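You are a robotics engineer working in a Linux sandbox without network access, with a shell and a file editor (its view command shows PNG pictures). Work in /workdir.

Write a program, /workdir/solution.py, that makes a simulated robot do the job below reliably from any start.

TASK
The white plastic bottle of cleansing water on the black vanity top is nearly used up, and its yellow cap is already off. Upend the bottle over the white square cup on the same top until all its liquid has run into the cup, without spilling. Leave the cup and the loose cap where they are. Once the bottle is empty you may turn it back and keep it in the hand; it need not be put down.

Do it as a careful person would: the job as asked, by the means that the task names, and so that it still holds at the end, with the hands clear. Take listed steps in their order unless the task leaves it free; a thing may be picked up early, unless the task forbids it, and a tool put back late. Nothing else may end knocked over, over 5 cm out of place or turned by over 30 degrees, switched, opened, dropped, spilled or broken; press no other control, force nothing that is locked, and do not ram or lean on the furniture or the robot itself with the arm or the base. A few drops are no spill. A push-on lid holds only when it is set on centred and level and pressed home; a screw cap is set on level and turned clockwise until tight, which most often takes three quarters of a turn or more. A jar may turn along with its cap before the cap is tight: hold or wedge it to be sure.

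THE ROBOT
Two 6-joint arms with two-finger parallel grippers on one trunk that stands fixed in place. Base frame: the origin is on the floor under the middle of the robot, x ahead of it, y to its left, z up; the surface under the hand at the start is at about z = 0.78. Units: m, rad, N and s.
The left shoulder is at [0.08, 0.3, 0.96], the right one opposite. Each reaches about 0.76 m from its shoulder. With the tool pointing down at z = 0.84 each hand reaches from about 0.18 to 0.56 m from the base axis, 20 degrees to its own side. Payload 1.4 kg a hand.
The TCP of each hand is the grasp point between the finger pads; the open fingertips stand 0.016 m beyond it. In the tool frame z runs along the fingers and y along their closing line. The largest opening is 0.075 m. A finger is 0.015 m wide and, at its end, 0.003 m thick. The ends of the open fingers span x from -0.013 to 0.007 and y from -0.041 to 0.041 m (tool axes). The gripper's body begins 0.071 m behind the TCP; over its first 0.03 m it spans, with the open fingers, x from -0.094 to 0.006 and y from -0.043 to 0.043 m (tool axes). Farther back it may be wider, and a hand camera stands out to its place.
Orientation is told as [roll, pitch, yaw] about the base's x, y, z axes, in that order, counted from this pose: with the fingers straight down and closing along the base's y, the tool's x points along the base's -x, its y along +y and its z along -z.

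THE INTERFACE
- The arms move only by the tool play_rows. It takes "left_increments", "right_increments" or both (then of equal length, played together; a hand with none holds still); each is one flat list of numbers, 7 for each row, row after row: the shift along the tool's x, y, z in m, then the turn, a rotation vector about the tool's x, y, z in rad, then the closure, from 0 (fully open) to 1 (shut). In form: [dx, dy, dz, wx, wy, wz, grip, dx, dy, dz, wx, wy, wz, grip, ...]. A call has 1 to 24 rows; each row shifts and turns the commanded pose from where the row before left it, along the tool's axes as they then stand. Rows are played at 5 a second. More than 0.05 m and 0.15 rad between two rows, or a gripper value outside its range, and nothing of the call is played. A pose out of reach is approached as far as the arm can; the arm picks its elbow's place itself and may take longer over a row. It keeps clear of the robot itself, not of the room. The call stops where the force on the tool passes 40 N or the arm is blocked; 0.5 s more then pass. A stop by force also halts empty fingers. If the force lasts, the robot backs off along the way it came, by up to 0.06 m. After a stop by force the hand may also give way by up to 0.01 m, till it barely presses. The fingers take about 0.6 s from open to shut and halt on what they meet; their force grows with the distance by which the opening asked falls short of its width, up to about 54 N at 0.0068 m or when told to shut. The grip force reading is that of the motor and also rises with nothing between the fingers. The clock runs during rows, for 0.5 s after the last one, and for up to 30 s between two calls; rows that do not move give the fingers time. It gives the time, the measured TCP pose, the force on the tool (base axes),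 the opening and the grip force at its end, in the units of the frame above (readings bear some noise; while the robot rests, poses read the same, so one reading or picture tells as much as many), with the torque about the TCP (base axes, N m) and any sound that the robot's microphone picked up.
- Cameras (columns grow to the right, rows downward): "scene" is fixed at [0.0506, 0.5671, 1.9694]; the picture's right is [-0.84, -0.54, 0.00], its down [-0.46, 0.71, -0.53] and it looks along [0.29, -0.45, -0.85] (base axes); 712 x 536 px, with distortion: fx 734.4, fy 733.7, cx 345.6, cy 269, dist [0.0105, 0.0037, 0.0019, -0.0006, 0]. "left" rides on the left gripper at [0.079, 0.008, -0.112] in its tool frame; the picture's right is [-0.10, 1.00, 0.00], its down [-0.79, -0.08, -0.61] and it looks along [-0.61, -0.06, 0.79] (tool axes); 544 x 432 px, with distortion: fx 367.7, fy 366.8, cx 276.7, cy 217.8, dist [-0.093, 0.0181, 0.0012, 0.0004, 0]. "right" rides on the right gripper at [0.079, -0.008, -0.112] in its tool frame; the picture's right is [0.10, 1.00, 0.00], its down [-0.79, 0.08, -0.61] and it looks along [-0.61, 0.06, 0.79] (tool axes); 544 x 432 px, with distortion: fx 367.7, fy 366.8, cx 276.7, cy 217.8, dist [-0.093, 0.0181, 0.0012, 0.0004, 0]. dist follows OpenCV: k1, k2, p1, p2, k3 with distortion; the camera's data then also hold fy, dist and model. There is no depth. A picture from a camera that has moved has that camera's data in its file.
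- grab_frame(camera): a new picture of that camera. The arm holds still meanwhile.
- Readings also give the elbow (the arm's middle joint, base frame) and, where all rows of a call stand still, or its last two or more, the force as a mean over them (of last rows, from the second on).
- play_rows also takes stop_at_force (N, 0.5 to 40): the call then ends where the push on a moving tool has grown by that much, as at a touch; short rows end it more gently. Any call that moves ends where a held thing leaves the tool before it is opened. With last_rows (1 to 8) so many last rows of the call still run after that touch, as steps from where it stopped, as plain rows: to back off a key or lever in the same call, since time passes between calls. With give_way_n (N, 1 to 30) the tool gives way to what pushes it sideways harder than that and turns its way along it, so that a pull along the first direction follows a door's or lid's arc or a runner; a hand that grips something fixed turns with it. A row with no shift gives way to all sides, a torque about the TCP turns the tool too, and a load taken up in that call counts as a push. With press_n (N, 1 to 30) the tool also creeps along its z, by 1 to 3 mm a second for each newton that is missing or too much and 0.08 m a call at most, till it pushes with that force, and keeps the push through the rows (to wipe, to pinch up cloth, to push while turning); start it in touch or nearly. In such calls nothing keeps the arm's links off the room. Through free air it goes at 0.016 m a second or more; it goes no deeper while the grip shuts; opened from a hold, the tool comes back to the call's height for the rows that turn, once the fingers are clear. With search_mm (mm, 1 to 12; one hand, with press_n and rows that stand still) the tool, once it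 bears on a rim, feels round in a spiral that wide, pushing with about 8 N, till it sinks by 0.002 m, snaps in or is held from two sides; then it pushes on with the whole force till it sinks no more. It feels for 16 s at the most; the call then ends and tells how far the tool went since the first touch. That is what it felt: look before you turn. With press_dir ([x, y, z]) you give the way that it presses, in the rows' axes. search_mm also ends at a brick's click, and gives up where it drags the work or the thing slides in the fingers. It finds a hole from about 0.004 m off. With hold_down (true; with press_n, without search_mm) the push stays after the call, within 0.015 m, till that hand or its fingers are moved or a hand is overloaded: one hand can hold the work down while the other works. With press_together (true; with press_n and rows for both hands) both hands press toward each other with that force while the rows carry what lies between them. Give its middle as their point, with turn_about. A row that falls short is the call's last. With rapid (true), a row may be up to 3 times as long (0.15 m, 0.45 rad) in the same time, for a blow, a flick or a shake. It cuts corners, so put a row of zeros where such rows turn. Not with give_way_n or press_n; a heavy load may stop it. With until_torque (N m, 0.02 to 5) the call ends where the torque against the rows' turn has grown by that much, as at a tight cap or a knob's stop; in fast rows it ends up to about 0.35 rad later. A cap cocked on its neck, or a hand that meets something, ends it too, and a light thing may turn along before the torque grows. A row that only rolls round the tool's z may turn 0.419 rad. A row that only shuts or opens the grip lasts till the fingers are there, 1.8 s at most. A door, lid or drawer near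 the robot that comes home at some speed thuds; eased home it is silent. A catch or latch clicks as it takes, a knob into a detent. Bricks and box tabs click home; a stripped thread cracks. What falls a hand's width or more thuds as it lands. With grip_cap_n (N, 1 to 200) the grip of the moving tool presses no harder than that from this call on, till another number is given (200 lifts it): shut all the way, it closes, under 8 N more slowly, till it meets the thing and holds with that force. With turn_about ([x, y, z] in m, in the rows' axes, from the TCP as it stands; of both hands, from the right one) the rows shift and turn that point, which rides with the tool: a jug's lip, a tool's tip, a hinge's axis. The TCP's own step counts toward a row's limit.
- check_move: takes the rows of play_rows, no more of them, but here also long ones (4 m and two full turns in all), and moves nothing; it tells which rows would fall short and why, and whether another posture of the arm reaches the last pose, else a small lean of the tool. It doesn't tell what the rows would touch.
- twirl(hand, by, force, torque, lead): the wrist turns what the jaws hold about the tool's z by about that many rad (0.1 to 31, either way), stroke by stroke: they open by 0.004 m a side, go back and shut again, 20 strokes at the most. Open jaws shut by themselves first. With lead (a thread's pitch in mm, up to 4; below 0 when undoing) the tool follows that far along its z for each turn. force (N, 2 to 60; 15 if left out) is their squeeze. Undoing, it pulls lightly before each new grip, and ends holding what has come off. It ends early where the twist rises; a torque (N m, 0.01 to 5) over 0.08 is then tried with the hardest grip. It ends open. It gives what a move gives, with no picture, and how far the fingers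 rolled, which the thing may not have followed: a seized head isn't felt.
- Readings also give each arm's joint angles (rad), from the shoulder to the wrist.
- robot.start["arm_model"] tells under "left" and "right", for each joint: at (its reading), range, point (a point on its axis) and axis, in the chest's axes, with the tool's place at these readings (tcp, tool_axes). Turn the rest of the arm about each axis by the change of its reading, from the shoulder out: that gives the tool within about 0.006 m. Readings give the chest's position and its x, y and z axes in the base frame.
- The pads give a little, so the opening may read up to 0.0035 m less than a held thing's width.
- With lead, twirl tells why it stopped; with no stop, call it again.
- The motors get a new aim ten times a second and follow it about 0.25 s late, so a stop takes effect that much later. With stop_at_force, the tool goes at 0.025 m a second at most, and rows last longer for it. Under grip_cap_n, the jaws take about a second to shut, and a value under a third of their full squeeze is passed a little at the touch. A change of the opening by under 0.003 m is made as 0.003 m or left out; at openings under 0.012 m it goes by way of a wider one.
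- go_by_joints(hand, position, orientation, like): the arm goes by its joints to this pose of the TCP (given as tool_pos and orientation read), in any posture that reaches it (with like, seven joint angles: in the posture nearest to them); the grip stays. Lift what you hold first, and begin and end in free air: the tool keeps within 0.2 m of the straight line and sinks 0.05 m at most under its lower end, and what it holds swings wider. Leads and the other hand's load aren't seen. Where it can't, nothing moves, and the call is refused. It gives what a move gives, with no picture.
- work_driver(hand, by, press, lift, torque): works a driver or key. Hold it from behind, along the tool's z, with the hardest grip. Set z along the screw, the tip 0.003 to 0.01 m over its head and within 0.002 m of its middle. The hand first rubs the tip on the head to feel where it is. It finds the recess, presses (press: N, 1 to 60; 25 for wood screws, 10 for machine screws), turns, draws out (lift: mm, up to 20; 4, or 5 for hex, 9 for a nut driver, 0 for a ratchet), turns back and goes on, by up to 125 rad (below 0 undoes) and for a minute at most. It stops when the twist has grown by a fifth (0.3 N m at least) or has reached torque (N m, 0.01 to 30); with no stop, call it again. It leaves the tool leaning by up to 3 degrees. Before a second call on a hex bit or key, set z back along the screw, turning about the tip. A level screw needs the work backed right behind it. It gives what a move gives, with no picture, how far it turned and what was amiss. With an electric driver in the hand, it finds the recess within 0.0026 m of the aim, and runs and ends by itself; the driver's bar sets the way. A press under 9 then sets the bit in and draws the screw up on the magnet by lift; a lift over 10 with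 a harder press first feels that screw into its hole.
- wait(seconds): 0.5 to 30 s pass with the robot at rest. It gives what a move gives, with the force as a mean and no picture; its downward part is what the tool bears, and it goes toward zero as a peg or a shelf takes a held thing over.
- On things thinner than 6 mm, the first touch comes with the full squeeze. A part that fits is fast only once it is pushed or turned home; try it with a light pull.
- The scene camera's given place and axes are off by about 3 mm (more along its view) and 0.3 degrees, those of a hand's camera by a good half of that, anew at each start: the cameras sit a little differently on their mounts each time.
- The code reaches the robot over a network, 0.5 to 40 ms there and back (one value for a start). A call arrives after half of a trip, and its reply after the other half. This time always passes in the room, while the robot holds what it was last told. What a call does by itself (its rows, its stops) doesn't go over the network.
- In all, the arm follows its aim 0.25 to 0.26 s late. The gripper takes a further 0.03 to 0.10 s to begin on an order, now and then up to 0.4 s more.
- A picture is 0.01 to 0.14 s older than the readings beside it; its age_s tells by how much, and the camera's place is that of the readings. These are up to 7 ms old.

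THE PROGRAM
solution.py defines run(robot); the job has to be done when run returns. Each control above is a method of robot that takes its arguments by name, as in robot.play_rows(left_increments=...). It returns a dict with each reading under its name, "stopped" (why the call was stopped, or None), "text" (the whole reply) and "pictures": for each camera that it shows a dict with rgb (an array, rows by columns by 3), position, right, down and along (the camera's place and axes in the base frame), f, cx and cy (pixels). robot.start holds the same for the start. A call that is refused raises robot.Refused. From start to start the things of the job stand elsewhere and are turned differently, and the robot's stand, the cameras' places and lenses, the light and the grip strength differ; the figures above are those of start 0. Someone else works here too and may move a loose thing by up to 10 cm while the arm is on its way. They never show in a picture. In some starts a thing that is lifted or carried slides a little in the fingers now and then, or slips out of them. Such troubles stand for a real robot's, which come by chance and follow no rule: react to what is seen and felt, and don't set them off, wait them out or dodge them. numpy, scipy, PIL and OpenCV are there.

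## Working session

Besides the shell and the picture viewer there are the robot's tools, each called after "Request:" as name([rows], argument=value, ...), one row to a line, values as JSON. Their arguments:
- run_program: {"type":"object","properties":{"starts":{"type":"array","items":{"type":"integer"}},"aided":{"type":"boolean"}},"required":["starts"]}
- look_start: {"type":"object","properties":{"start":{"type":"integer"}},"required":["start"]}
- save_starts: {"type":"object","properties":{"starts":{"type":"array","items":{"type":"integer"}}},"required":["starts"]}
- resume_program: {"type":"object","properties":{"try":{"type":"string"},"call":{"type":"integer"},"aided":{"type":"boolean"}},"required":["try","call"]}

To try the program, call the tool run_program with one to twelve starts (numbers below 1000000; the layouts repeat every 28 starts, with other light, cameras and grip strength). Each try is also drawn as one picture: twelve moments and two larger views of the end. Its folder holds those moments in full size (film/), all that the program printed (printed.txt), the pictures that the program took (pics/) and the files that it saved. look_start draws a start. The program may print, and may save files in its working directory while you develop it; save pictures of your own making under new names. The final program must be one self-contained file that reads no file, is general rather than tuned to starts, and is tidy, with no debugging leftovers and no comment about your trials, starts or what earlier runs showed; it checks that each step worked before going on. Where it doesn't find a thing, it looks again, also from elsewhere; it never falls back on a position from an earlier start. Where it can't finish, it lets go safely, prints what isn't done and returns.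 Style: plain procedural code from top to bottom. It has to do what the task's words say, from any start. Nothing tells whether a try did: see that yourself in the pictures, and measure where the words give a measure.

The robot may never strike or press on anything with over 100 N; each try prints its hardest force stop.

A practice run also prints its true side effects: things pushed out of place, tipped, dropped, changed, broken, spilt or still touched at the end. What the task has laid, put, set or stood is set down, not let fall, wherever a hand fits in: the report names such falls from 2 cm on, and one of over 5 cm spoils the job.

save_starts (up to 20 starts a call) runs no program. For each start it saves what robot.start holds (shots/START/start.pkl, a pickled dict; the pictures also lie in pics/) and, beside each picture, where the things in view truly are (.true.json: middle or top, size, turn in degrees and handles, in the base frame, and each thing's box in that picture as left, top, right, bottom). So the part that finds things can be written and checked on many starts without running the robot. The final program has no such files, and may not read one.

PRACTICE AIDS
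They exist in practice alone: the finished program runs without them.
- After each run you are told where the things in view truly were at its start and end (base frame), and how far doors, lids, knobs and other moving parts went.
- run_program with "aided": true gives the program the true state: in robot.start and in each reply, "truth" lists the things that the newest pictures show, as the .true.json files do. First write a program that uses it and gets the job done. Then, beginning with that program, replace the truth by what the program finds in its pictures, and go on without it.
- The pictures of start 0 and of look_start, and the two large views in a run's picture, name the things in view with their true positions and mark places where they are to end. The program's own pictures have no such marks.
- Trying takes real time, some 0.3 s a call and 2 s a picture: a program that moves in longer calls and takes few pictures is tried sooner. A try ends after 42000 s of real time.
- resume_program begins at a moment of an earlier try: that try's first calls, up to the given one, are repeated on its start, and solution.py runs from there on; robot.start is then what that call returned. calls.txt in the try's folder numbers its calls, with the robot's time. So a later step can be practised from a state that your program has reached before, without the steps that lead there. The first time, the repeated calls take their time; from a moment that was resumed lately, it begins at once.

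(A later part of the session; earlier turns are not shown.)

```bash
cd /workdir && cat src/p6*.py src/p7*.py
```

```text
# ---------------------------------------------------------------- planning

GRASP_HEIGHT = 0.078
GRASP_DEPTH = -0.003                      # how far the TCP goes beyond the bottle's axis
HELD_WIDTH = 0.046
LIP_LEAD = 0.014                          # the lip stays this far short of the cup's middle
CURTAIN_CORNER = (-0.12, 0.125)           # from the rack's front left corner
READY_TILT = 68 * DEG                     # the little liquid that is left stays in up to this tilt
EMPTY_TILT = 128 * DEG                    # from here on the bottle's shoulder holds nothing back

# Upending takes two turns of the wrist, which keep the gripper above the stream: its last joint rolls
# almost to the stop, then its middle joint swings aside. A stage on this way is the wrist's slope, swing
# and roll, and how far short of the cup's middle it aims. The flatter ways are for a cup that is far off.
POUR_WAYS = [between(np.array([[5 * DEG, 0, 0, 0], [first * DEG, -0.4, 0.4, 0], [first * DEG, -0.4, 1.99, 0],
                               [last * DEG, -1.37, 1.99, short]]), 9) * [1, side, side, 1]
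             for first, last, short in ((62, 62, 0), (54, 54, 0), (52, 44, 0.004), (46, 35, 0.014))
             for side in (1, -1)]

# Balls (x, y, z, radius) that cover the gripper's body and its camera, in the tool's frame.
BODY_BALLS = np.array([[-0.043, 0, -0.11, 0.035], [-0.043, 0, -0.167, 0.04], [0.04, 0, -0.12, 0.02],
                       [0.087, 0.008, -0.122, 0.023], [0.087, -0.008, -0.122, 0.023]]
                      + [[x, y, -0.075, 0.012] for x in (-0.085, -0.043, 0) for y in (-0.035, 0, 0.035)])
BOTTLE_SKIN = round_rings([(z, np.interp(z, *np.transpose(BOTTLE_PROFILE)))
                           for z in np.r_[0:0.08:0.016, 0.08:BOTTLE_HEIGHT:10j]], 20)


def hand_balls(held):
    """Balls that cover a hand, open or with the bottle at the pose held, in the tool's frame."""
    points = [] if held is None else [BOTTLE_SKIN @ held[1].T + held[0]]
    for side in (1, -1):
        corners = finger_corners(0.075 if held is None else HELD_WIDTH, side)
        points.append([(a + b) / 2 for a, b in itertools.combinations_with_replacement(corners, 2)])
        points.append(between(corners[[0, 3, 4, 5]], 6))
    points = np.vstack(points)
    return np.vstack([BODY_BALLS, np.column_stack([points, np.zeros(len(points))])])


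def arm_balls(arm, q, hand):
    """The centres and radii of the hand's balls and of balls over forearm and wrist, in the base frame."""
    tool, axes, points, directions = true_chain(arm, q)
    motor = points[4] + 0.025 * directions[4] * np.sign(directions[4] @ (points[4] - points[3]))
    links = np.vstack([np.linspace(points[2], points[3], 5), motor, points[5]])
    return np.vstack([links, tool + hand[:, :3] @ axes.T]), np.r_[np.full(len(links), 0.04), hand[:, 3]]


def beside(job, name, points):
    """How far points are outside of a thing's ground plan."""
    stand = job["stand"][name]
    half_x, half_y, corner = SHAPES[stand["shape"]]["plan"]
    offsets = np.abs((points - stand["place"][:3]) @ turn(stand["place"][3] * UP))[:, :2]
    return np.linalg.norm(np.maximum(offsets + corner - [half_x, half_y], 0), axis=1) - corner


def clearance(job, arm, postures, held=None, things=("cup",)):
    """The least room on the way through the postures: to top, other arm, rack, curtain and things."""
    other = job["arms"][OTHER[arm["hand"]]]
    others, other_radii = arm_balls(other, other["q"], BODY_BALLS)
    hand, rooms = hand_balls(held), []
    for q in between(postures, 5):
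        centres, radii = arm_balls(arm, q, hand)
        gaps = [centres[:, 2] - TOP_Z, (cdist(centres, others) - other_radii).min(axis=1) - 0.06,
                job["rack"][0] - centres[:, 0],
                np.linalg.norm(np.maximum(job["rack"] + CURTAIN_CORNER - centres[:, :2], 0), axis=1)]
        for name in things:
            above = centres[:, 2] - TOP_Z - SHAPES[job["stand"][name]["shape"]]["height"]
            gaps.append(np.hypot(np.maximum(beside(job, name, centres), 0), np.maximum(above, 0)))
        rooms.append((np.min(gaps, axis=0) - radii).min())
    return min(rooms)


def tilt_of(arm, q, held):
    return np.arccos(np.clip(compose(true_tool(arm, q), held)[1][2, 2], -1, 1))


def lift_poses(bottle):
    """The poses of the bottle as it is lifted from this one. A fallen bottle rises mouth first."""
    foot, axes = bottle
    righting = 0.6 * np.cross(axes[:, 2], UP)
    return [(foot + height * UP, turn(part * righting) @ axes) for height, part in ((0.06, 0.6), (0.125, 1.0))]


def solve_hold(arm, bottle, held, q):
    """Joint readings near q that put the held bottle at this pose, or None."""
    return None if q is None else solve_pose(arm, *compose(bottle, seen_from(held, ORIGIN)), q)


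def plan_grasp(job, arm, swing, pitch):
    """Postures to take the bottle with the tool swung round it and pitched toward its foot, or None."""
    stand = job["stand"]["bottle"]
    foot, axes = resting(stand["shape"], stand["place"])
    middle = foot + axes @ THING_MIDDLE
    bearing = np.arctan2(*(middle - arm["points"][0])[1::-1])
    axes = (turn(bearing * UP) if stand["shape"] == "bottle" else axes) @ turn(swing * UP)
    tool = np.array([GRASP_DEPTH, 0, GRASP_HEIGHT]), turn([0, pitch - np.pi / 2, 0]) @ FINGERS_DOWN
    held = seen_from(tool, ORIGIN)
    eye = middle + turn((bearing + np.clip(swing, -0.6, 0.6)) * UP) @ [-0.29, 0, 0.98 - middle[2]]
    postures = [look_posture(arm, eye, middle)]
    approach = [(foot - back * axes[:, 0] + up * UP, axes) for back, up in ((0.075, 0.005), (0.04, 0.002), (0, 0))]
    for bottle in approach + lift_poses((foot, axes)):
        postures.append(solve_hold(arm, bottle, held, postures[-1]))
    if postures[-1] is None:
        return None
    room = min(clearance(job, arm, [watch_posture(job, arm), *postures[:2]], things=THINGS),
               clearance(job, arm, postures[1:4]), clearance(job, arm, postures[4:], held))
    if room < 0.003:
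        return None
    cost = (100 * max(0.03 - room, 0) + 300 * max(0.012 - room, 0) + 2 * swing ** 2
            + 4 * max(postures[1][2] - 2.5, 0) + 4 * max(0.9 - postures[-1][2], 0))
    return {"arm": arm, "swing": swing, "pitch": pitch, "look": postures[:1], "before": postures[1:2],
            "reach": postures[2:4], "lift": postures[4:], "held": held, "cost": cost}


def lip_of(bottle):
    """The lowest point of the mouth of the bottle at this pose, and its axis."""
    axis = bottle[1][:, 2]
    return bottle[0] + BOTTLE_HEIGHT * axis - NECK_RADIUS * unit(UP - axis[2] * axis), axis


def pour_posture(job, arm, held, stage, height=0.0):
    """The posture at this stage with the lip over the cup, as low as the hand can go, or None.

    The liquid leaves the lip as a fan of drops, so the hand keeps closest to the rim while it runs.
    """
    slope, swing, roll, short = stage
    aim, hand = job["stand"]["cup"]["place"][:3] - [short, 0, 0], hand_balls(held)
    q = np.array([0.5, 0.6, 1.5, 0.0, np.pi / 2 + swing, roll])
    for _ in range(25):
        q[3] = np.pi / 2 + slope - q[1] - q[2]
        tool, axes, points, directions = true_chain(arm, q)
        lip, axis = lip_of(compose((tool, axes), held))
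        shift = np.r_[(aim - LIP_LEAD * axis - lip)[:2], 0]
        centres = tool + hand[:, :3] @ axes.T + shift
        gap = np.interp(np.arccos(axis[2]) / DEG, [72, 90, 112, 132], [0.018, 0.007, 0.007, 0.014])
        allowed = CUP_HEIGHT + gap - 1.5 * np.maximum(beside(job, "cup", centres) - hand[:, 3] - gap, 0)
        shift[2] = height + (TOP_Z + np.maximum(allowed, 0.025) + hand[:, 3] - centres[:, 2]).max()
        if np.linalg.norm(shift) < 3e-4:
            return q if np.allclose(q, within_range(arm, q)) else None
        moves = np.cross(directions, lip - points)
        step = np.linalg.solve(np.column_stack([moves[0], moves[1] - moves[3], moves[2] - moves[3]]), shift)
        q[:3] += step * min(1.0, 0.4 / np.abs(step).max())
        q[2] = max(q[2], 0.3)
    return None


def plan_pour(job, arm, held, way):
    """The stages of this way that upend the bottle over the cup, and a posture to begin from, or None."""
    stages, postures = [], []
    for stage in way:
        q = pour_posture(job, arm, held, stage)
        if q is not None and tilt_of(arm, q, held) < READY_TILT:
            stages, postures = [stage], [q]
        elif (postures and q is not None and tilt_of(arm, q, held) > tilt_of(arm, postures[-1], held)
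              and clearance(job, arm, [postures[-1], q], held) > 0.004):
            stages.append(stage)
            postures.append(q)
        elif postures:
            break
    if not postures or tilt_of(arm, postures[-1], held) < EMPTY_TILT + 2 * DEG:
        return None
    above = (pour_posture(job, arm, held, stages[0], height) for height in (0.08, 0.06, 0.04))
    ready = next((q for q in above if q is not None and clearance(job, arm, [q, postures[0]], held) > 0.008), None)
    if ready is None:
        return None
    room = clearance(job, arm, [ready, *postures], held, things=())
    cost = (8 * (np.pi - tilt_of(arm, postures[-1], held)) + 100 * max(0.025 - room, 0)
            + 2 * max(0.9 - min(q[2] for q in postures), 0) + 0.5 * (way[0][2] < 0))
    return {"stages": stages, "ready": ready, "cost": cost}


def cheapest_first(plans):
    return sorted(filter(None, plans), key=lambda plan: plan["cost"])


def plan_carry(job, arm, held, start, end):
    """Postures from start to end that keep clear of everything and the liquid in, or None."""
    for rise in (0.0, 0.03, 0.06, 0.09):
        way = [start, *[raised(arm, q, rise) for q in (start, end)], end]
        if (all(q is not None for q in way) and clearance(job, arm, way[1:3], held) > 0.018
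                and max(tilt_of(arm, q, held) for q in between(way[1:3], 8)) < READY_TILT + 5 * DEG):
            return way[1:]
    return None


# ---------------------------------------------------------------- the steps

GRASP_ANGLES = {"bottle": ((20, 28, 36), range(-70, 71, 5)),                     # pitches and swings, in degrees
                "fallen bottle": ((-40, -48, -30, -20, -10, 0, 10, 20, 30), (0, -6, 6))}
GRIP_FORCE = 20.0
FLOW_TILTS = (89 * DEG, 120 * DEG)
DRAIN_SECONDS = 8.0


def choose_grasp(job):
    """The best way to take the bottle, of those after which the same arm can pour."""
    pitches, swings = GRASP_ANGLES[job["stand"]["bottle"]["shape"]]
    for pitch in np.array(pitches) * DEG:
        options = []
        for arm in job["arms"].values():
            grasps = cheapest_first(plan_grasp(job, arm, swing * DEG, pitch) for swing in swings)
            pours = cheapest_first(plan_pour(job, arm, grasps[0]["held"], way) for way in POUR_WAYS) if grasps else []
            if pours:
                options.append({**grasps[0], "cost": grasps[0]["cost"] + pours[0]["cost"]})
        if options:
            return cheapest_first(options)[0]
    raise RuntimeError("neither hand can take the bottle and upend it over the cup")


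def watch(job, arm, target):
    """Turn the other hand's camera to the target."""
    watcher = job["arms"][OTHER[arm["hand"]]]
    q = watch_posture(job, watcher, target + THING_MIDDLE)
    if q is not None:
        move(job, watcher, [q])


def reach_for_bottle(job):
    """Bring an open hand round the bottle, looking on the way. Gives the plan, or None if a thing was moved."""
    plan = choose_grasp(job)
    arm = plan["arm"]
    watch(job, arm, np.mean([stand["place"][:3] for stand in job["stand"].values()], axis=0))
    arm["grip"] = 0.0
    for leg, speed in (("look", 0.16), ("before", 0.1), ("reach", 0.05)):
        move(job, arm, plan[leg], speed)
        if leg != "look":
            settle(job, arm)
        if has_moved(job, look(job, *HANDS, "scene"), None if leg == "reach" else "bottle"):
            return None
        plan = plan_grasp(job, arm, plan["swing"], plan["pitch"])
        if plan is None:
            return None
    return plan


def close_on_bottle(job, arm):
    """Shut the fingers until they have come to rest on the bottle and squeeze it."""
    width = job["reply"][arm["hand"] + "_gripper_width"]
    for _ in range(4):
        set_grip(job, arm, 1.0, grip_cap_n=GRIP_FORCE)
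        before, width = width, job["reply"][arm["hand"] + "_gripper_width"]
        squeeze = job["reply"][arm["hand"] + "_gripper_force"]
        if before - width < 0.005 and 0.038 < width < 0.052 and squeeze > GRIP_FORCE / 2:
            return
    raise RuntimeError("the fingers did not close on the bottle")


def take_bottle(job):
    """Grip the bottle and lift it. Gives the arm that holds it."""
    for _ in range(5):
        plan = reach_for_bottle(job)
        if plan:
            break
        withdraw(job)
    else:
        raise RuntimeError("the things don't stay in place")
    arm = plan["arm"]
    move(job, arm, plan["reach"][-1:], 0.05)
    settle(job, arm)
    close_on_bottle(job, arm)
    tool = true_tool(arm, read_joints(job["reply"], arm["hand"]))
    stand = job["stand"].pop("bottle")
    arm["held"] = between_pads(seen_from(tool, resting(stand["shape"], stand["place"])))
    note_label(arm, look(job, arm["hand"])[0])
    arm["stood"], arm["lifted"] = compose(tool, arm["held"]), plan["lift"][-1]
    move(job, arm, plan["lift"], 0.08)
    watch(job, arm, job["stand"]["cup"]["place"][:3])
    return arm


def carry_to_cup(job, arm):
    """Bring the bottle over the cup, tilted but not yet pouring. Gives the stages that upend it from there."""
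    stages = None
    for _ in range(6):
        views = look(job, arm["hand"], OTHER[arm["hand"]], "scene")
        changes = has_slid(arm, views[0]), has_moved(job, views, "cup" if stages else None)
        if stages and not any(changes):
            return stages
        for plan in cheapest_first(plan_pour(job, arm, arm["held"], way) for way in POUR_WAYS):
            way = plan_carry(job, arm, arm["held"], arm["q"], plan["ready"])
            if way:
                break
        else:
            raise RuntimeError("the hand can't upend the bottle where the cup stands")
        move(job, arm, way, 0.12, 0.4)
        settle(job, arm)
        stages = plan["stages"]
    raise RuntimeError("the cup or the bottle doesn't stay in place")


def cup_was_moved(job, views):
    """A quick look while the hand hides much of the cup: does the cup show somewhere else?"""
    known = job["stand"]["cup"]
    count = len(known["sightings"])
    locate_again(job, "cup", views)
    del known["sightings"][count:]
    return np.linalg.norm(job["stand"]["cup"]["place"][:2] - known["place"][:2]) > 0.012


def next_leg(job, arm, stages):
    """The postures to pass without a halt: the next stage, or all those in which the liquid runs."""
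    leg = []
    for stage in stages:
        q = pour_posture(job, arm, arm["held"], stage)
        if q is None or clearance(job, arm, [q], arm["held"]) < 0.003:
            break
        leg.append(q)
        if not FLOW_TILTS[0] < tilt_of(arm, q, arm["held"]) < FLOW_TILTS[1]:
            break
    return leg


def pour(job, arm, stages):
    """Upend the bottle, let it drain and turn it back. Notes whether it was emptied.

    The hand looks after each stage, but sweeps on while the liquid runs: a trickle scatters more than a stream.
    """
    passed = [arm["q"]]
    try:
        while leg := next_leg(job, arm, stages[len(passed) - 1:]):
            speeds = (0.15, 0.3) if len(leg) > 1 else (0.04, 0.09)
            move(job, arm, leg, *speeds)
            passed += leg
            trim(job, arm)
            views = look(job, arm["hand"], OTHER[arm["hand"]])
            has_slid(arm, views[0])
            if cup_was_moved(job, views):
                return
        job["reply"] = job["robot"].wait(seconds=DRAIN_SECONDS)
        check_hold(job, arm)
        has_slid(arm, look(job, arm["hand"])[0])
        job["emptied"] = tilt_of(arm, read_joints(job["reply"], arm["hand"]), arm["held"]) > EMPTY_TILT
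    finally:
        if arm["held"]:
            move(job, arm, passed[::-1], 0.1, 0.4)


def empty_bottle(job):
    """The whole job, from the first look until the empty bottle is held upright, away from the cup."""
    find_things(job)
    arm = take_bottle(job)
    for _ in range(3):
        pour(job, arm, carry_to_cup(job, arm))
        if job["emptied"]:
            way = plan_carry(job, arm, arm["held"], arm["q"], arm["lifted"])
            if way:
                move(job, arm, way[:-1], 0.12, 0.4)
            return
    raise RuntimeError("the bottle could not be upended far enough")


def put_down(job, arm):
    """Put the bottle back where it was, or as near there as the cup allows, and let go."""
    has_slid(arm, look(job, arm["hand"])[0])
    for shift in sorted(itertools.product((0, -0.03, 0.03), (0, -0.03, 0.03), [0]), key=np.linalg.norm):
        foot, axes = arm["stood"][0] + shift, arm["stood"][1]
        poses = [*lift_poses((foot, axes))[::-1], (foot + 0.026 * UP, axes), (foot - 0.002 * UP, axes)]
        down = [solve_hold(arm, pose, arm["held"], arm["lifted"]) for pose in poses]
        if any(q is None for q in down) or clearance(job, arm, down[:-1], arm["held"]) < 0.012:
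            continue
        way = plan_carry(job, arm, arm["held"], arm["q"], down[0])
        if way:
            move(job, arm, way + down[1:-1], 0.1, 0.4)
            settle(job, arm)
            move(job, arm, down[-1:], 0.02)
            arm["held"] = None
            set_grip(job, arm, 0.0)
            return
    raise RuntimeError("there is no free place to put the bottle down")


def withdraw(job):
    """Open the hands, raise them over the things and bring them back to where they wait."""
    for arm in job["arms"].values():
        if arm["held"]:
            put_down(job, arm)
        if np.abs(arm["q"] - watch_posture(job, arm))[:3].max() > 0.3:
            set_grip(job, arm, 0.0)
            centres, radii = arm_balls(arm, arm["q"], hand_balls(None))
            q = raised(arm, arm["q"], max(TOP_Z + BOTTLE_HEIGHT + 0.025 - (centres[:, 2] - radii).min(), 0))
            move(job, arm, [arm["q"] - [0, 0.25, 0, 0, 0, 0] if q is None else q], 0.1)
            arm["trim"] = np.zeros(6)
            move(job, arm, [watch_posture(job, arm)])


def run(robot):
    job = {"robot": robot, "reply": robot.start, "arms": {hand: make_arm(robot.start, hand) for hand in HANDS},
           "scene_errors": np.zeros(6), "stands": [], "pairs": [], "emptied": False}
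    for _ in range(4):
        try:
            empty_bottle(job)
            print("Done: the bottle was upended over the cup and has drained.")
            return
        except (RuntimeError, robot.Refused) as trouble:
            print("Trouble:", trouble)
        try:
            withdraw(job)
        except (RuntimeError, robot.Refused) as trouble:
            print("Trouble while drawing back:", trouble)
            break
        if job["emptied"]:
            break
    print("The bottle is empty, but it did not stay in the hand." if job["emptied"]
          else "Not done: the bottle has not been emptied into the cup.")
```

```bash
cd /workdir && cat src/p2*.py src/p3*.py
```

```text
# ---------------------------------------------------------------- outlines in pictures

def round_rings(profile, count=40):
    angles = np.arange(count) * 2 * np.pi / count
    return np.array([[r * np.cos(a), r * np.sin(a), z] for z, r in profile for a in angles])


def square_ring(z, half_x, half_y, corner):
    """A rectangle with rounded corners."""
    angles = (np.arange(24) + 0.5) * np.pi / 12
    x, y = np.cos(angles), np.sin(angles)
    return np.column_stack([np.sign(x) * (half_x - corner) + corner * x,
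                            np.sign(y) * (half_y - corner) + corner * y, np.full(24, z)])


# Each shape: the corners of its convex parts, the inner edge of its opening, its pose at rest on the top, the
# yaws to search and the turns to try from the best one, and its height and ground plan (half sides, corner).
SHAPES = {
    "bottle": {"parts": [round_rings(BOTTLE_PROFILE[:-1]), round_rings(BOTTLE_PROFILE[-2:])],
               "opening": round_rings([(BOTTLE_HEIGHT, NECK_RADIUS - 0.0005)]),
               "rest": ORIGIN, "yaws": [0.0], "turns": [0.0],
               "height": BOTTLE_HEIGHT, "plan": (BOTTLE_RADIUS,) * 3},
    "cup": {"parts": [np.vstack([square_ring(0.0046, 0.0312, 0.0291, 0.0123),
                                 square_ring(CUP_HEIGHT, 0.0361, 0.0341, 0.012)])],
            "opening": square_ring(CUP_HEIGHT, 0.0322, 0.0302, 0.0082),
            "rest": ORIGIN, "yaws": np.arange(0, 90, 15) * DEG, "turns": [0.0, 90 * DEG],
            "height": CUP_HEIGHT, "plan": (0.0361, 0.0341, 0.012)},
}
SHAPES["fallen bottle"] = {
    **SHAPES["bottle"], "rest": (np.array([-BOTTLE_HEIGHT / 2, 0, BOTTLE_RADIUS]), turn([0, 90 * DEG, 0])),
    "yaws": np.arange(0, 360, 12) * DEG, "turns": np.arange(-8, 9, 4) * DEG,
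    "height": 2 * BOTTLE_RADIUS, "plan": (BOTTLE_HEIGHT / 2, BOTTLE_RADIUS, 0.005)}
THINGS = {"bottle": ("bottle", "fallen bottle"), "cup": ("cup",)}


def finger_corners(width, side):
    """The corners of one finger, in the tool's frame."""
    corners = np.array([[-0.005, 0.001, 0.018], [0.007, 0.001, 0.018], [0.007, 0.012, -0.02],
                        [-0.035, 0.004, -0.005], [-0.065, 0.01, -0.026], [-0.094, 0.0, -0.047],
                        [-0.094, 0.02, -0.05], [-0.045, 0.026, -0.05], [0.007, 0.03, -0.05],
                        [0.007, 0.0, -0.05]])
    return (corners + [0, width / 2, 0]) * [1, side, 1]


def to_pixels(view, points):
    """Where points, given in the camera's frame, show in its picture."""
    depth = np.maximum(points[..., 2], 0.01)
    x, y = points[..., 0] / depth, points[..., 1] / depth
    k1, k2, p1, p2, k3 = view["dist"]
    r = np.minimum(x * x + y * y, 1.6)
    bent = [x * k + 2 * p1 * x * y + p2 * (r + 2 * x * x), y * k + p1 * (r + 2 * y * y) + 2 * p2 * x * y]
    return np.stack(bent, axis=-1) * view["focal"] + view["centre"]


def covered(view, arm, parts):
    """The pixels of a hand's picture that these convex parts, given in the tool's frame, hide."""
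    mask = np.zeros_like(view["free"])
    for corners in parts:
        pixels = to_pixels(view, (corners - arm["camera"]) @ arm["camera_axes"])
        cv2.fillConvexPoly(mask, cv2.convexHull(pixels.astype(np.int32)), 1)
    return cv2.dilate(mask, np.ones((13, 13), np.uint8))


def make_view(job, camera, picture):
    """A picture with its camera's data, its edge directions and the part that the fingers leave free."""
    grey = picture["rgb"].astype(np.float32).mean(axis=2)
    view = {"camera": camera, "pose": read_camera(picture),
            "focal": np.array([picture["f"], picture.get("fy", picture["f"])]),
            "centre": np.array([picture["cx"], picture["cy"]]),
            "dist": np.array(picture.get("dist", np.zeros(5)), float),
            "grey": cv2.GaussianBlur((grey + 5) ** 0.75, (0, 0), 0.8),
            "red": np.float32(picture["rgb"][..., 0]), "free": np.zeros(grey.shape, np.uint8), "load": 0}
    view["free"][3:-3, 3:-3] = 1
    if camera in HANDS:
        arm = job["arms"][camera]
        view["q"] = read_joints(job["reply"], camera)
        palm = np.array([[x, y, -0.056] for x in (-0.094, 0.008) for y in (-0.06, 0.06)])
        width = job["reply"][camera + "_gripper_width"]
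        load = [part @ arm["held"][1].T + arm["held"][0] for part in SHAPES["bottle"]["parts"] if arm["held"]]
        view["free"] &= 1 - covered(view, arm, [palm, finger_corners(width, 1), finger_corners(width, -1)])
        view["load"] = view["free"] & covered(view, arm, load)
    log = cv2.GaussianBlur(np.log(grey + 15), (0, 0), 0.9)
    gx, gy = cv2.Sobel(log, -1, 1, 0) / 8, cv2.Sobel(log, -1, 0, 1) / 8
    size = np.sqrt(gx * gx + gy * gy + 0.025 ** 2)
    gx, gy = gx / size, gy / size
    edges = cv2.GaussianBlur(np.dstack([gx, gy, gx * gx - gy * gy, 2 * gx * gy]), (0, 0), 1.0)
    view["edges"] = edges * view["free"][..., None]
    view["free"] -= view["load"]
    return view


def view_pose(job, view):
    """Where the camera truly was, by the present calibration."""
    if view["camera"] == "scene":
        errors = job["scene_errors"]
        return view["pose"][0] + errors[:3], turn(errors[3:]) @ view["pose"][1]
    arm = job["arms"][view["camera"]]
    return compose(true_tool(arm, view["q"]), camera_on_tool(arm))


def compose(outer, inner):
    return outer[0] + outer[1] @ inner[0], outer[1] @ inner[1]


def seen_from(frame, pose):
    return frame[1].T @ (pose[0] - frame[0]), frame[1].T @ pose[1]


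def resting(shape, place):
    """The pose of a shape that rests at place = (x, y, z, yaw)."""
    return compose((place[:3], turn(place[3] * UP)), SHAPES[shape]["rest"])


def walk_hull(view, corners, pose, step):
    """Points along the outline of a convex part, their outward normals, and the outline in pixels."""
    def pixels_of(points):
        return to_pixels(view, points @ pose[1].T + pose[0])

    seen = corners @ pose[1].T + pose[0]
    hull = cv2.convexHull(np.float32(seen[:, :2] / np.maximum(seen[:, 2:], 0.01)), returnPoints=False).ravel()
    loop = corners[np.r_[hull, hull[0]]]
    border = pixels_of(loop)
    way = np.r_[0, np.cumsum(np.linalg.norm(np.diff(border, axis=0), axis=1))]
    count = int(np.clip(way[-1] / step, 4, 400))
    stations = (np.arange(count) + 0.5) * way[-1] / count
    behind, points, ahead = [np.column_stack([np.interp((stations + d) % way[-1], way, c) for c in loop.T])
                             for d in (-0.7, 0.0, 0.7)]
    tangents = pixels_of(ahead) - pixels_of(behind) + 1e-9
    return points, unit(tangents[:, ::-1] * [1, -1]), np.float32(border)


def outline(view, shape, pose, step):
    """A thing's edges at a pose in the camera's frame: points on it, and normals from light to dark."""
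    def depth_inside(points, border):
        pixels = to_pixels(view, points @ pose[1].T + pose[0]).tolist()
        return np.array([cv2.pointPolygonTest(border, pixel, True) for pixel in pixels])

    parts = [walk_hull(view, corners, pose, step) for corners in SHAPES[shape]["parts"]]
    edges = []
    for part in parts:
        keep = np.ones(len(part[0]), bool)
        for other in parts:
            if other is not part:
                keep &= depth_inside(part[0], other[2]) < -0.5
        edges.append((part[0][keep], part[1][keep]))
    opening = SHAPES[shape]["opening"]
    if unit(pose[1] @ opening.mean(axis=0) + pose[0]) @ pose[1][:, 2] < -0.25:
        points, normals, _ = walk_hull(view, opening, pose, step)
        keep = np.max([depth_inside(points, part[2]) for part in parts], axis=0) > 2.0
        edges.append((points[keep], -normals[keep]))
    return np.vstack([e[0] for e in edges]), np.vstack([e[1] for e in edges])


def sample(image, pixels):
    columns = np.clip(pixels[..., 0] + 0.5, 0, image.shape[1] - 1).astype(int)
    rows = np.clip(pixels[..., 1] + 0.5, 0, image.shape[0] - 1).astype(int)
    return image[rows, columns]


def edge_score(view, points, normals):
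    """How well the picture's edges follow an outline: about 0 by chance, 1 at best."""
    nx, ny = normals.T
    wanted = np.column_stack([-0.3 * nx, -0.3 * ny, 0.7 * (nx * nx - ny * ny), 1.4 * nx * ny])
    return np.einsum("...ij,ij->...", sample(view["edges"], to_pixels(view, points)), wanted) / len(normals)


def nearest_edges(view, pixels, normals, reach):
    """The clearest edge across the outline within reach pixels of each point, and a weight for it."""
    offsets = np.arange(-reach - 1, reach + 1.01, 0.5)
    profile = 0
    for aside in (-1, 0, 1):
        spots = np.float32((pixels + aside * normals[:, ::-1] * [1, -1])[:, None] + offsets[:, None] * normals[:, None])
        profile = profile + cv2.remap(view["grey"], spots[..., 0], spots[..., 1], cv2.INTER_LINEAR,
                                      borderMode=cv2.BORDER_REPLICATE) / 3
    drop = profile[:, :-2] - profile[:, 2:]
    strength, offsets = np.maximum(drop, -0.6 * drop), offsets[2:-2]
    before, here, after = strength[:, :-2], strength[:, 1:-1], strength[:, 2:]
    merit = np.sqrt(here) * ((here >= before) & (here > after)) * np.exp(-0.6 * (offsets / reach) ** 2)
    best = np.arange(len(pixels)), merit.argmax(axis=1)
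    bend = np.minimum(before[best] - 2 * here[best] + after[best], -1e-6)
    shifts = offsets[best[1]] + 0.25 * np.clip((before[best] - after[best]) / bend, -1, 1)
    weights = np.clip(here[best] - 0.2, 0, 1) * (merit[best] > 0) * sample(view["free"], pixels)
    return pixels + shifts[:, None] * normals, weights


THING_MIDDLE = np.array([0.0, 0.0, 0.06])
CLEAR_SCORE = 0.48


def nudged(pose, change):
    """A pose, shifted by change[:3] and turned about the thing's middle by change[3:]."""
    axes = turn(change[3:]) @ pose[1]
    return pose[0] + change[:3] + (pose[1] - axes) @ THING_MIDDLE, axes


def change_between(start, end):
    return np.r_[end[0] - start[0] + (end[1] - start[1]) @ THING_MIDDLE, turn_between(start[1], end[1])]


def fit_outline(view, shape, pose, slack):
    """Fit a thing's outline to the picture, from a pose that is up to slack (m) off.

    Gives None where too little of it shows, else the fitted pose in the camera's frame, its
    edge score, and the linear misfit (rows @ change + rest, in standard deviations) around it.
    """
    middle = pose[0] + pose[1] @ THING_MIDDLE
    if middle[2] < 0.05:
        return None
    points, normals = outline(view, shape, pose, 3.0)
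    points = points @ pose[1].T + pose[0]
    if sample(view["free"], to_pixels(view, points)).mean() < 0.35:
        return None
    distance = np.linalg.norm(middle)
    steps = np.linspace(-slack, slack, 2 * int(slack * view["focal"][0] / distance / 1.5) + 3)
    shifts = np.array([[x, y, 0] + ahead * slack * unit(middle) for x in steps for y in steps for ahead in (-1, 0, 1)])
    scores = edge_score(view, points[::2] + shifts[:, None], normals[::2])
    change = np.r_[shifts[np.argmax(scores - 0.03 * (shifts ** 2).sum(axis=1) / slack ** 2)], 0, 0, 0]
    leeway = np.r_[[2 * slack] * 3, [0.04] * 3] + np.r_[0, 0, 0, 0.1 * np.abs(pose[1][:, 2])]
    for reach in (4, 3, 2, 2):
        now = nudged(pose, change)
        points, normals = outline(view, shape, now, 3.0)
        pixels = to_pixels(view, points @ now[1].T + now[0])
        targets, weights = nearest_edges(view, pixels, normals, reach)
        moved = [nudged(now, 1e-5 * e) for e in np.eye(6)]
        slopes = np.column_stack([((to_pixels(view, points @ m[1].T + m[0]) - pixels) * normals).sum(axis=1) / 1e-5
                                  for m in moved])
        misses, step = ((pixels - targets) * normals).sum(axis=1), np.zeros(6)
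        for _ in range(8):
            trust = weights / np.hypot(1, (slopes @ step + misses) / (0.25 * reach))
            step = -np.linalg.lstsq(np.vstack([slopes * trust[:, None], np.diag(1 / leeway)]),
                                    np.r_[misses * trust, change / leeway], rcond=None)[0]
        change = change + step
    pose = nudged(pose, change)
    points = points @ pose[1].T + pose[0]
    shown = sample(view["free"], to_pixels(view, points)).mean()
    if shown < 0.35:
        return None
    basis, rows = np.linalg.qr(slopes * trust[:, None])
    floor = np.r_[[0.0005 + 0.003 * distance] * 2, 0.0005 + 0.008 * distance, [0.01] * 3]
    whiten = np.linalg.inv(np.linalg.cholesky(np.eye(6) + (rows * floor ** 2) @ rows.T))
    return {"view": view, "pose": pose, "shown": shown, "score": edge_score(view, points, normals) / shown,
            "rows": whiten @ rows, "rest": whiten @ basis.T @ ((slopes @ step + misses) * trust)}


def sight(job, views, shape, pose, slack):
    """The outlines that clearly show a thing near this pose in the base frame."""
    fits = [fit_outline(view, shape, seen_from(view_pose(job, view), pose), slack) for view in views]
    return [fit for fit in fits if fit and fit["score"] > CLEAR_SCORE]


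def misfit(job, sighting, pose):
    """How far a pose in the base frame is from what a fitted outline showed."""
    seen = seen_from(view_pose(job, sighting["view"]), pose)
    return sighting["rows"] @ change_between(sighting["pose"], seen) + sighting["rest"]


def search_top(job, views, shape, x_range, y_range):
    """The place in this area where the views best support a shape's outline."""
    cell, tile = 0.004, 12
    xs, ys = [np.arange(np.ceil((high - low) / cell / tile) * tile) * cell + low for low, high in (x_range, y_range)]
    grid = np.stack(np.meshgrid(xs, ys, [TOP_Z], indexing="ij"), axis=-1)[:, :, 0]
    yaws = SHAPES[shape]["yaws"]
    support = np.zeros((len(yaws), len(xs), len(ys)))
    for view in views:
        camera = view_pose(job, view)
        scores = np.zeros_like(support)
        for i, j in itertools.product(range(0, len(xs), tile), range(0, len(ys), tile)):
            feet = (grid[i:i + tile, j:j + tile] - camera[0]) @ camera[1]
            foot = feet.mean(axis=(0, 1))
            if foot[2] < 0.08 or not sample(view["free"], to_pixels(view, feet + camera[1][2] * 0.06)).any():
                continue
            for k, yaw in enumerate(yaws):
                shift, axes = compose((np.zeros(3), camera[1].T), resting(shape, np.r_[0, 0, 0, yaw]))
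                points, normals = outline(view, shape, (foot + shift, axes), 0.007 * view["focal"][0] / foot[2])
                points = feet[:, :, None] + (points @ axes.T + shift)
                scores[k, i:i + tile, j:j + tile] = edge_score(view, points, normals)
        support += np.maximum(maximum_filter(scores, size=(1, 5, 5)) - 0.15, 0) + 0.1 * scores
    k, i, j = np.unravel_index(support.argmax(), support.shape)
    return np.r_[grid[i, j], yaws[k]]


# ---------------------------------------------------------------- calibration

def match_features(views):
    """For each two views, the rays (in each camera's frame) to the features that both show."""
    detector = cv2.SIFT_create(nfeatures=1500, contrastThreshold=0.015)
    found = []
    for view in views:
        image = np.uint8(255 * (view["grey"] / view["grey"].max()) ** 0.8)
        spots, descriptors = detector.detectAndCompute(image, cv2.erode(view["free"], np.ones((9, 9), np.uint8)))
        if len(spots) > 1:
            lens = np.vstack([np.column_stack([np.diag(view["focal"]), view["centre"]]), UP])
            flat = cv2.undistortPoints(np.array([[s.pt] for s in spots]), lens, view["dist"])[:, 0]
            found.append((view, np.column_stack([flat, np.ones(len(flat))]), descriptors))
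    pairs = []
    for (view_a, rays_a, described_a), (view_b, rays_b, described_b) in itertools.combinations(found, 2):
        matches = [best for best, second in cv2.BFMatcher().knnMatch(described_a, described_b, k=2)
                   if best.distance < 0.72 * second.distance]
        pairs.append((view_a, view_b, rays_a[[m.queryIdx for m in matches]], rays_b[[m.trainIdx for m in matches]]))
    return pairs


def rays_in_room(job, pair):
    """The first camera's place, the way from it to the second, and both cameras' rays in the base frame."""
    (place_a, axes_a), (place_b, axes_b) = view_pose(job, pair[0]), view_pose(job, pair[1])
    return place_a, place_b - place_a, pair[2] @ axes_a.T, pair[3] @ axes_b.T


def calibrate_wrist(job, arm, pairs):
    """Find an arm's joint offsets roughly: the rays to one feature from several postures have to meet."""
    def misses(scaled, tolerance):
        arm["errors"] = np.r_[scaled, np.zeros(len(ARM_ERROR_SIZES) - 6)] * ARM_ERROR_SIZES
        rows = [1.5 * scaled]
        for pair in pairs:
            _, base, first, second = rays_in_room(job, pair)
            across = np.cross(base, first), np.cross(base, second)
            off_line = (across[0] * second).sum(axis=1) / np.linalg.norm(np.hstack(across), axis=1) / tolerance
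            rows.append(off_line / np.hypot(1, off_line))
        return np.concatenate(rows)

    scaled = np.zeros(6)
    for tolerance in (0.033, 0.014, 0.0055):
        scaled = least_squares(misses, scaled, args=(tolerance,), max_nfev=30).x
    arm["errors"] = arm["guess"] = np.r_[0, 0, 0, scaled[3:], np.zeros(len(ARM_ERROR_SIZES) - 6)] * ARM_ERROR_SIZES


def tempered(miss):
    """A misfit that counts for less where it is too large to be noise."""
    return miss / (1 + miss @ miss / 16) ** 0.35


def adjust(job):
    """Fit the errors of arms and cameras, and the places of the things, to all sightings so far."""
    arms, stands = list(job["arms"].values()), job["stands"]
    arm_sizes = np.minimum(ARM_ERROR_SIZES, 1.5 * DEG)
    sizes = np.r_[np.tile(arm_sizes, 2), SCENE_ERROR_SIZES, np.tile([0.1, 0.1, 0.002, 1.0], len(stands))]
    expected = np.concatenate([arm["guess"] for arm in arms] + [np.zeros(6)]
                              + [[*stand["place"][:2], TOP_Z, stand["place"][3]] for stand in stands])
    present = np.concatenate([arm["errors"] for arm in arms] + [job["scene_errors"]] + [s["place"] for s in stands])
    count = len(arm_sizes)

    def misses(scaled):
        values = expected + scaled * sizes
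        arms[0]["errors"], arms[1]["errors"], job["scene_errors"], places = np.split(
            values, [count, 2 * count, 2 * count + 6])
        rows = [scaled]
        for stand, place in zip(stands, places.reshape(-1, 4)):
            stand["place"] = place
            pose = resting(stand["shape"], place)
            rows += [tempered(misfit(job, sighting, pose)) for sighting in stand["sightings"]]
        return np.concatenate(rows)

    misses(least_squares(misses, (present - expected) / sizes, max_nfev=8).x)
```

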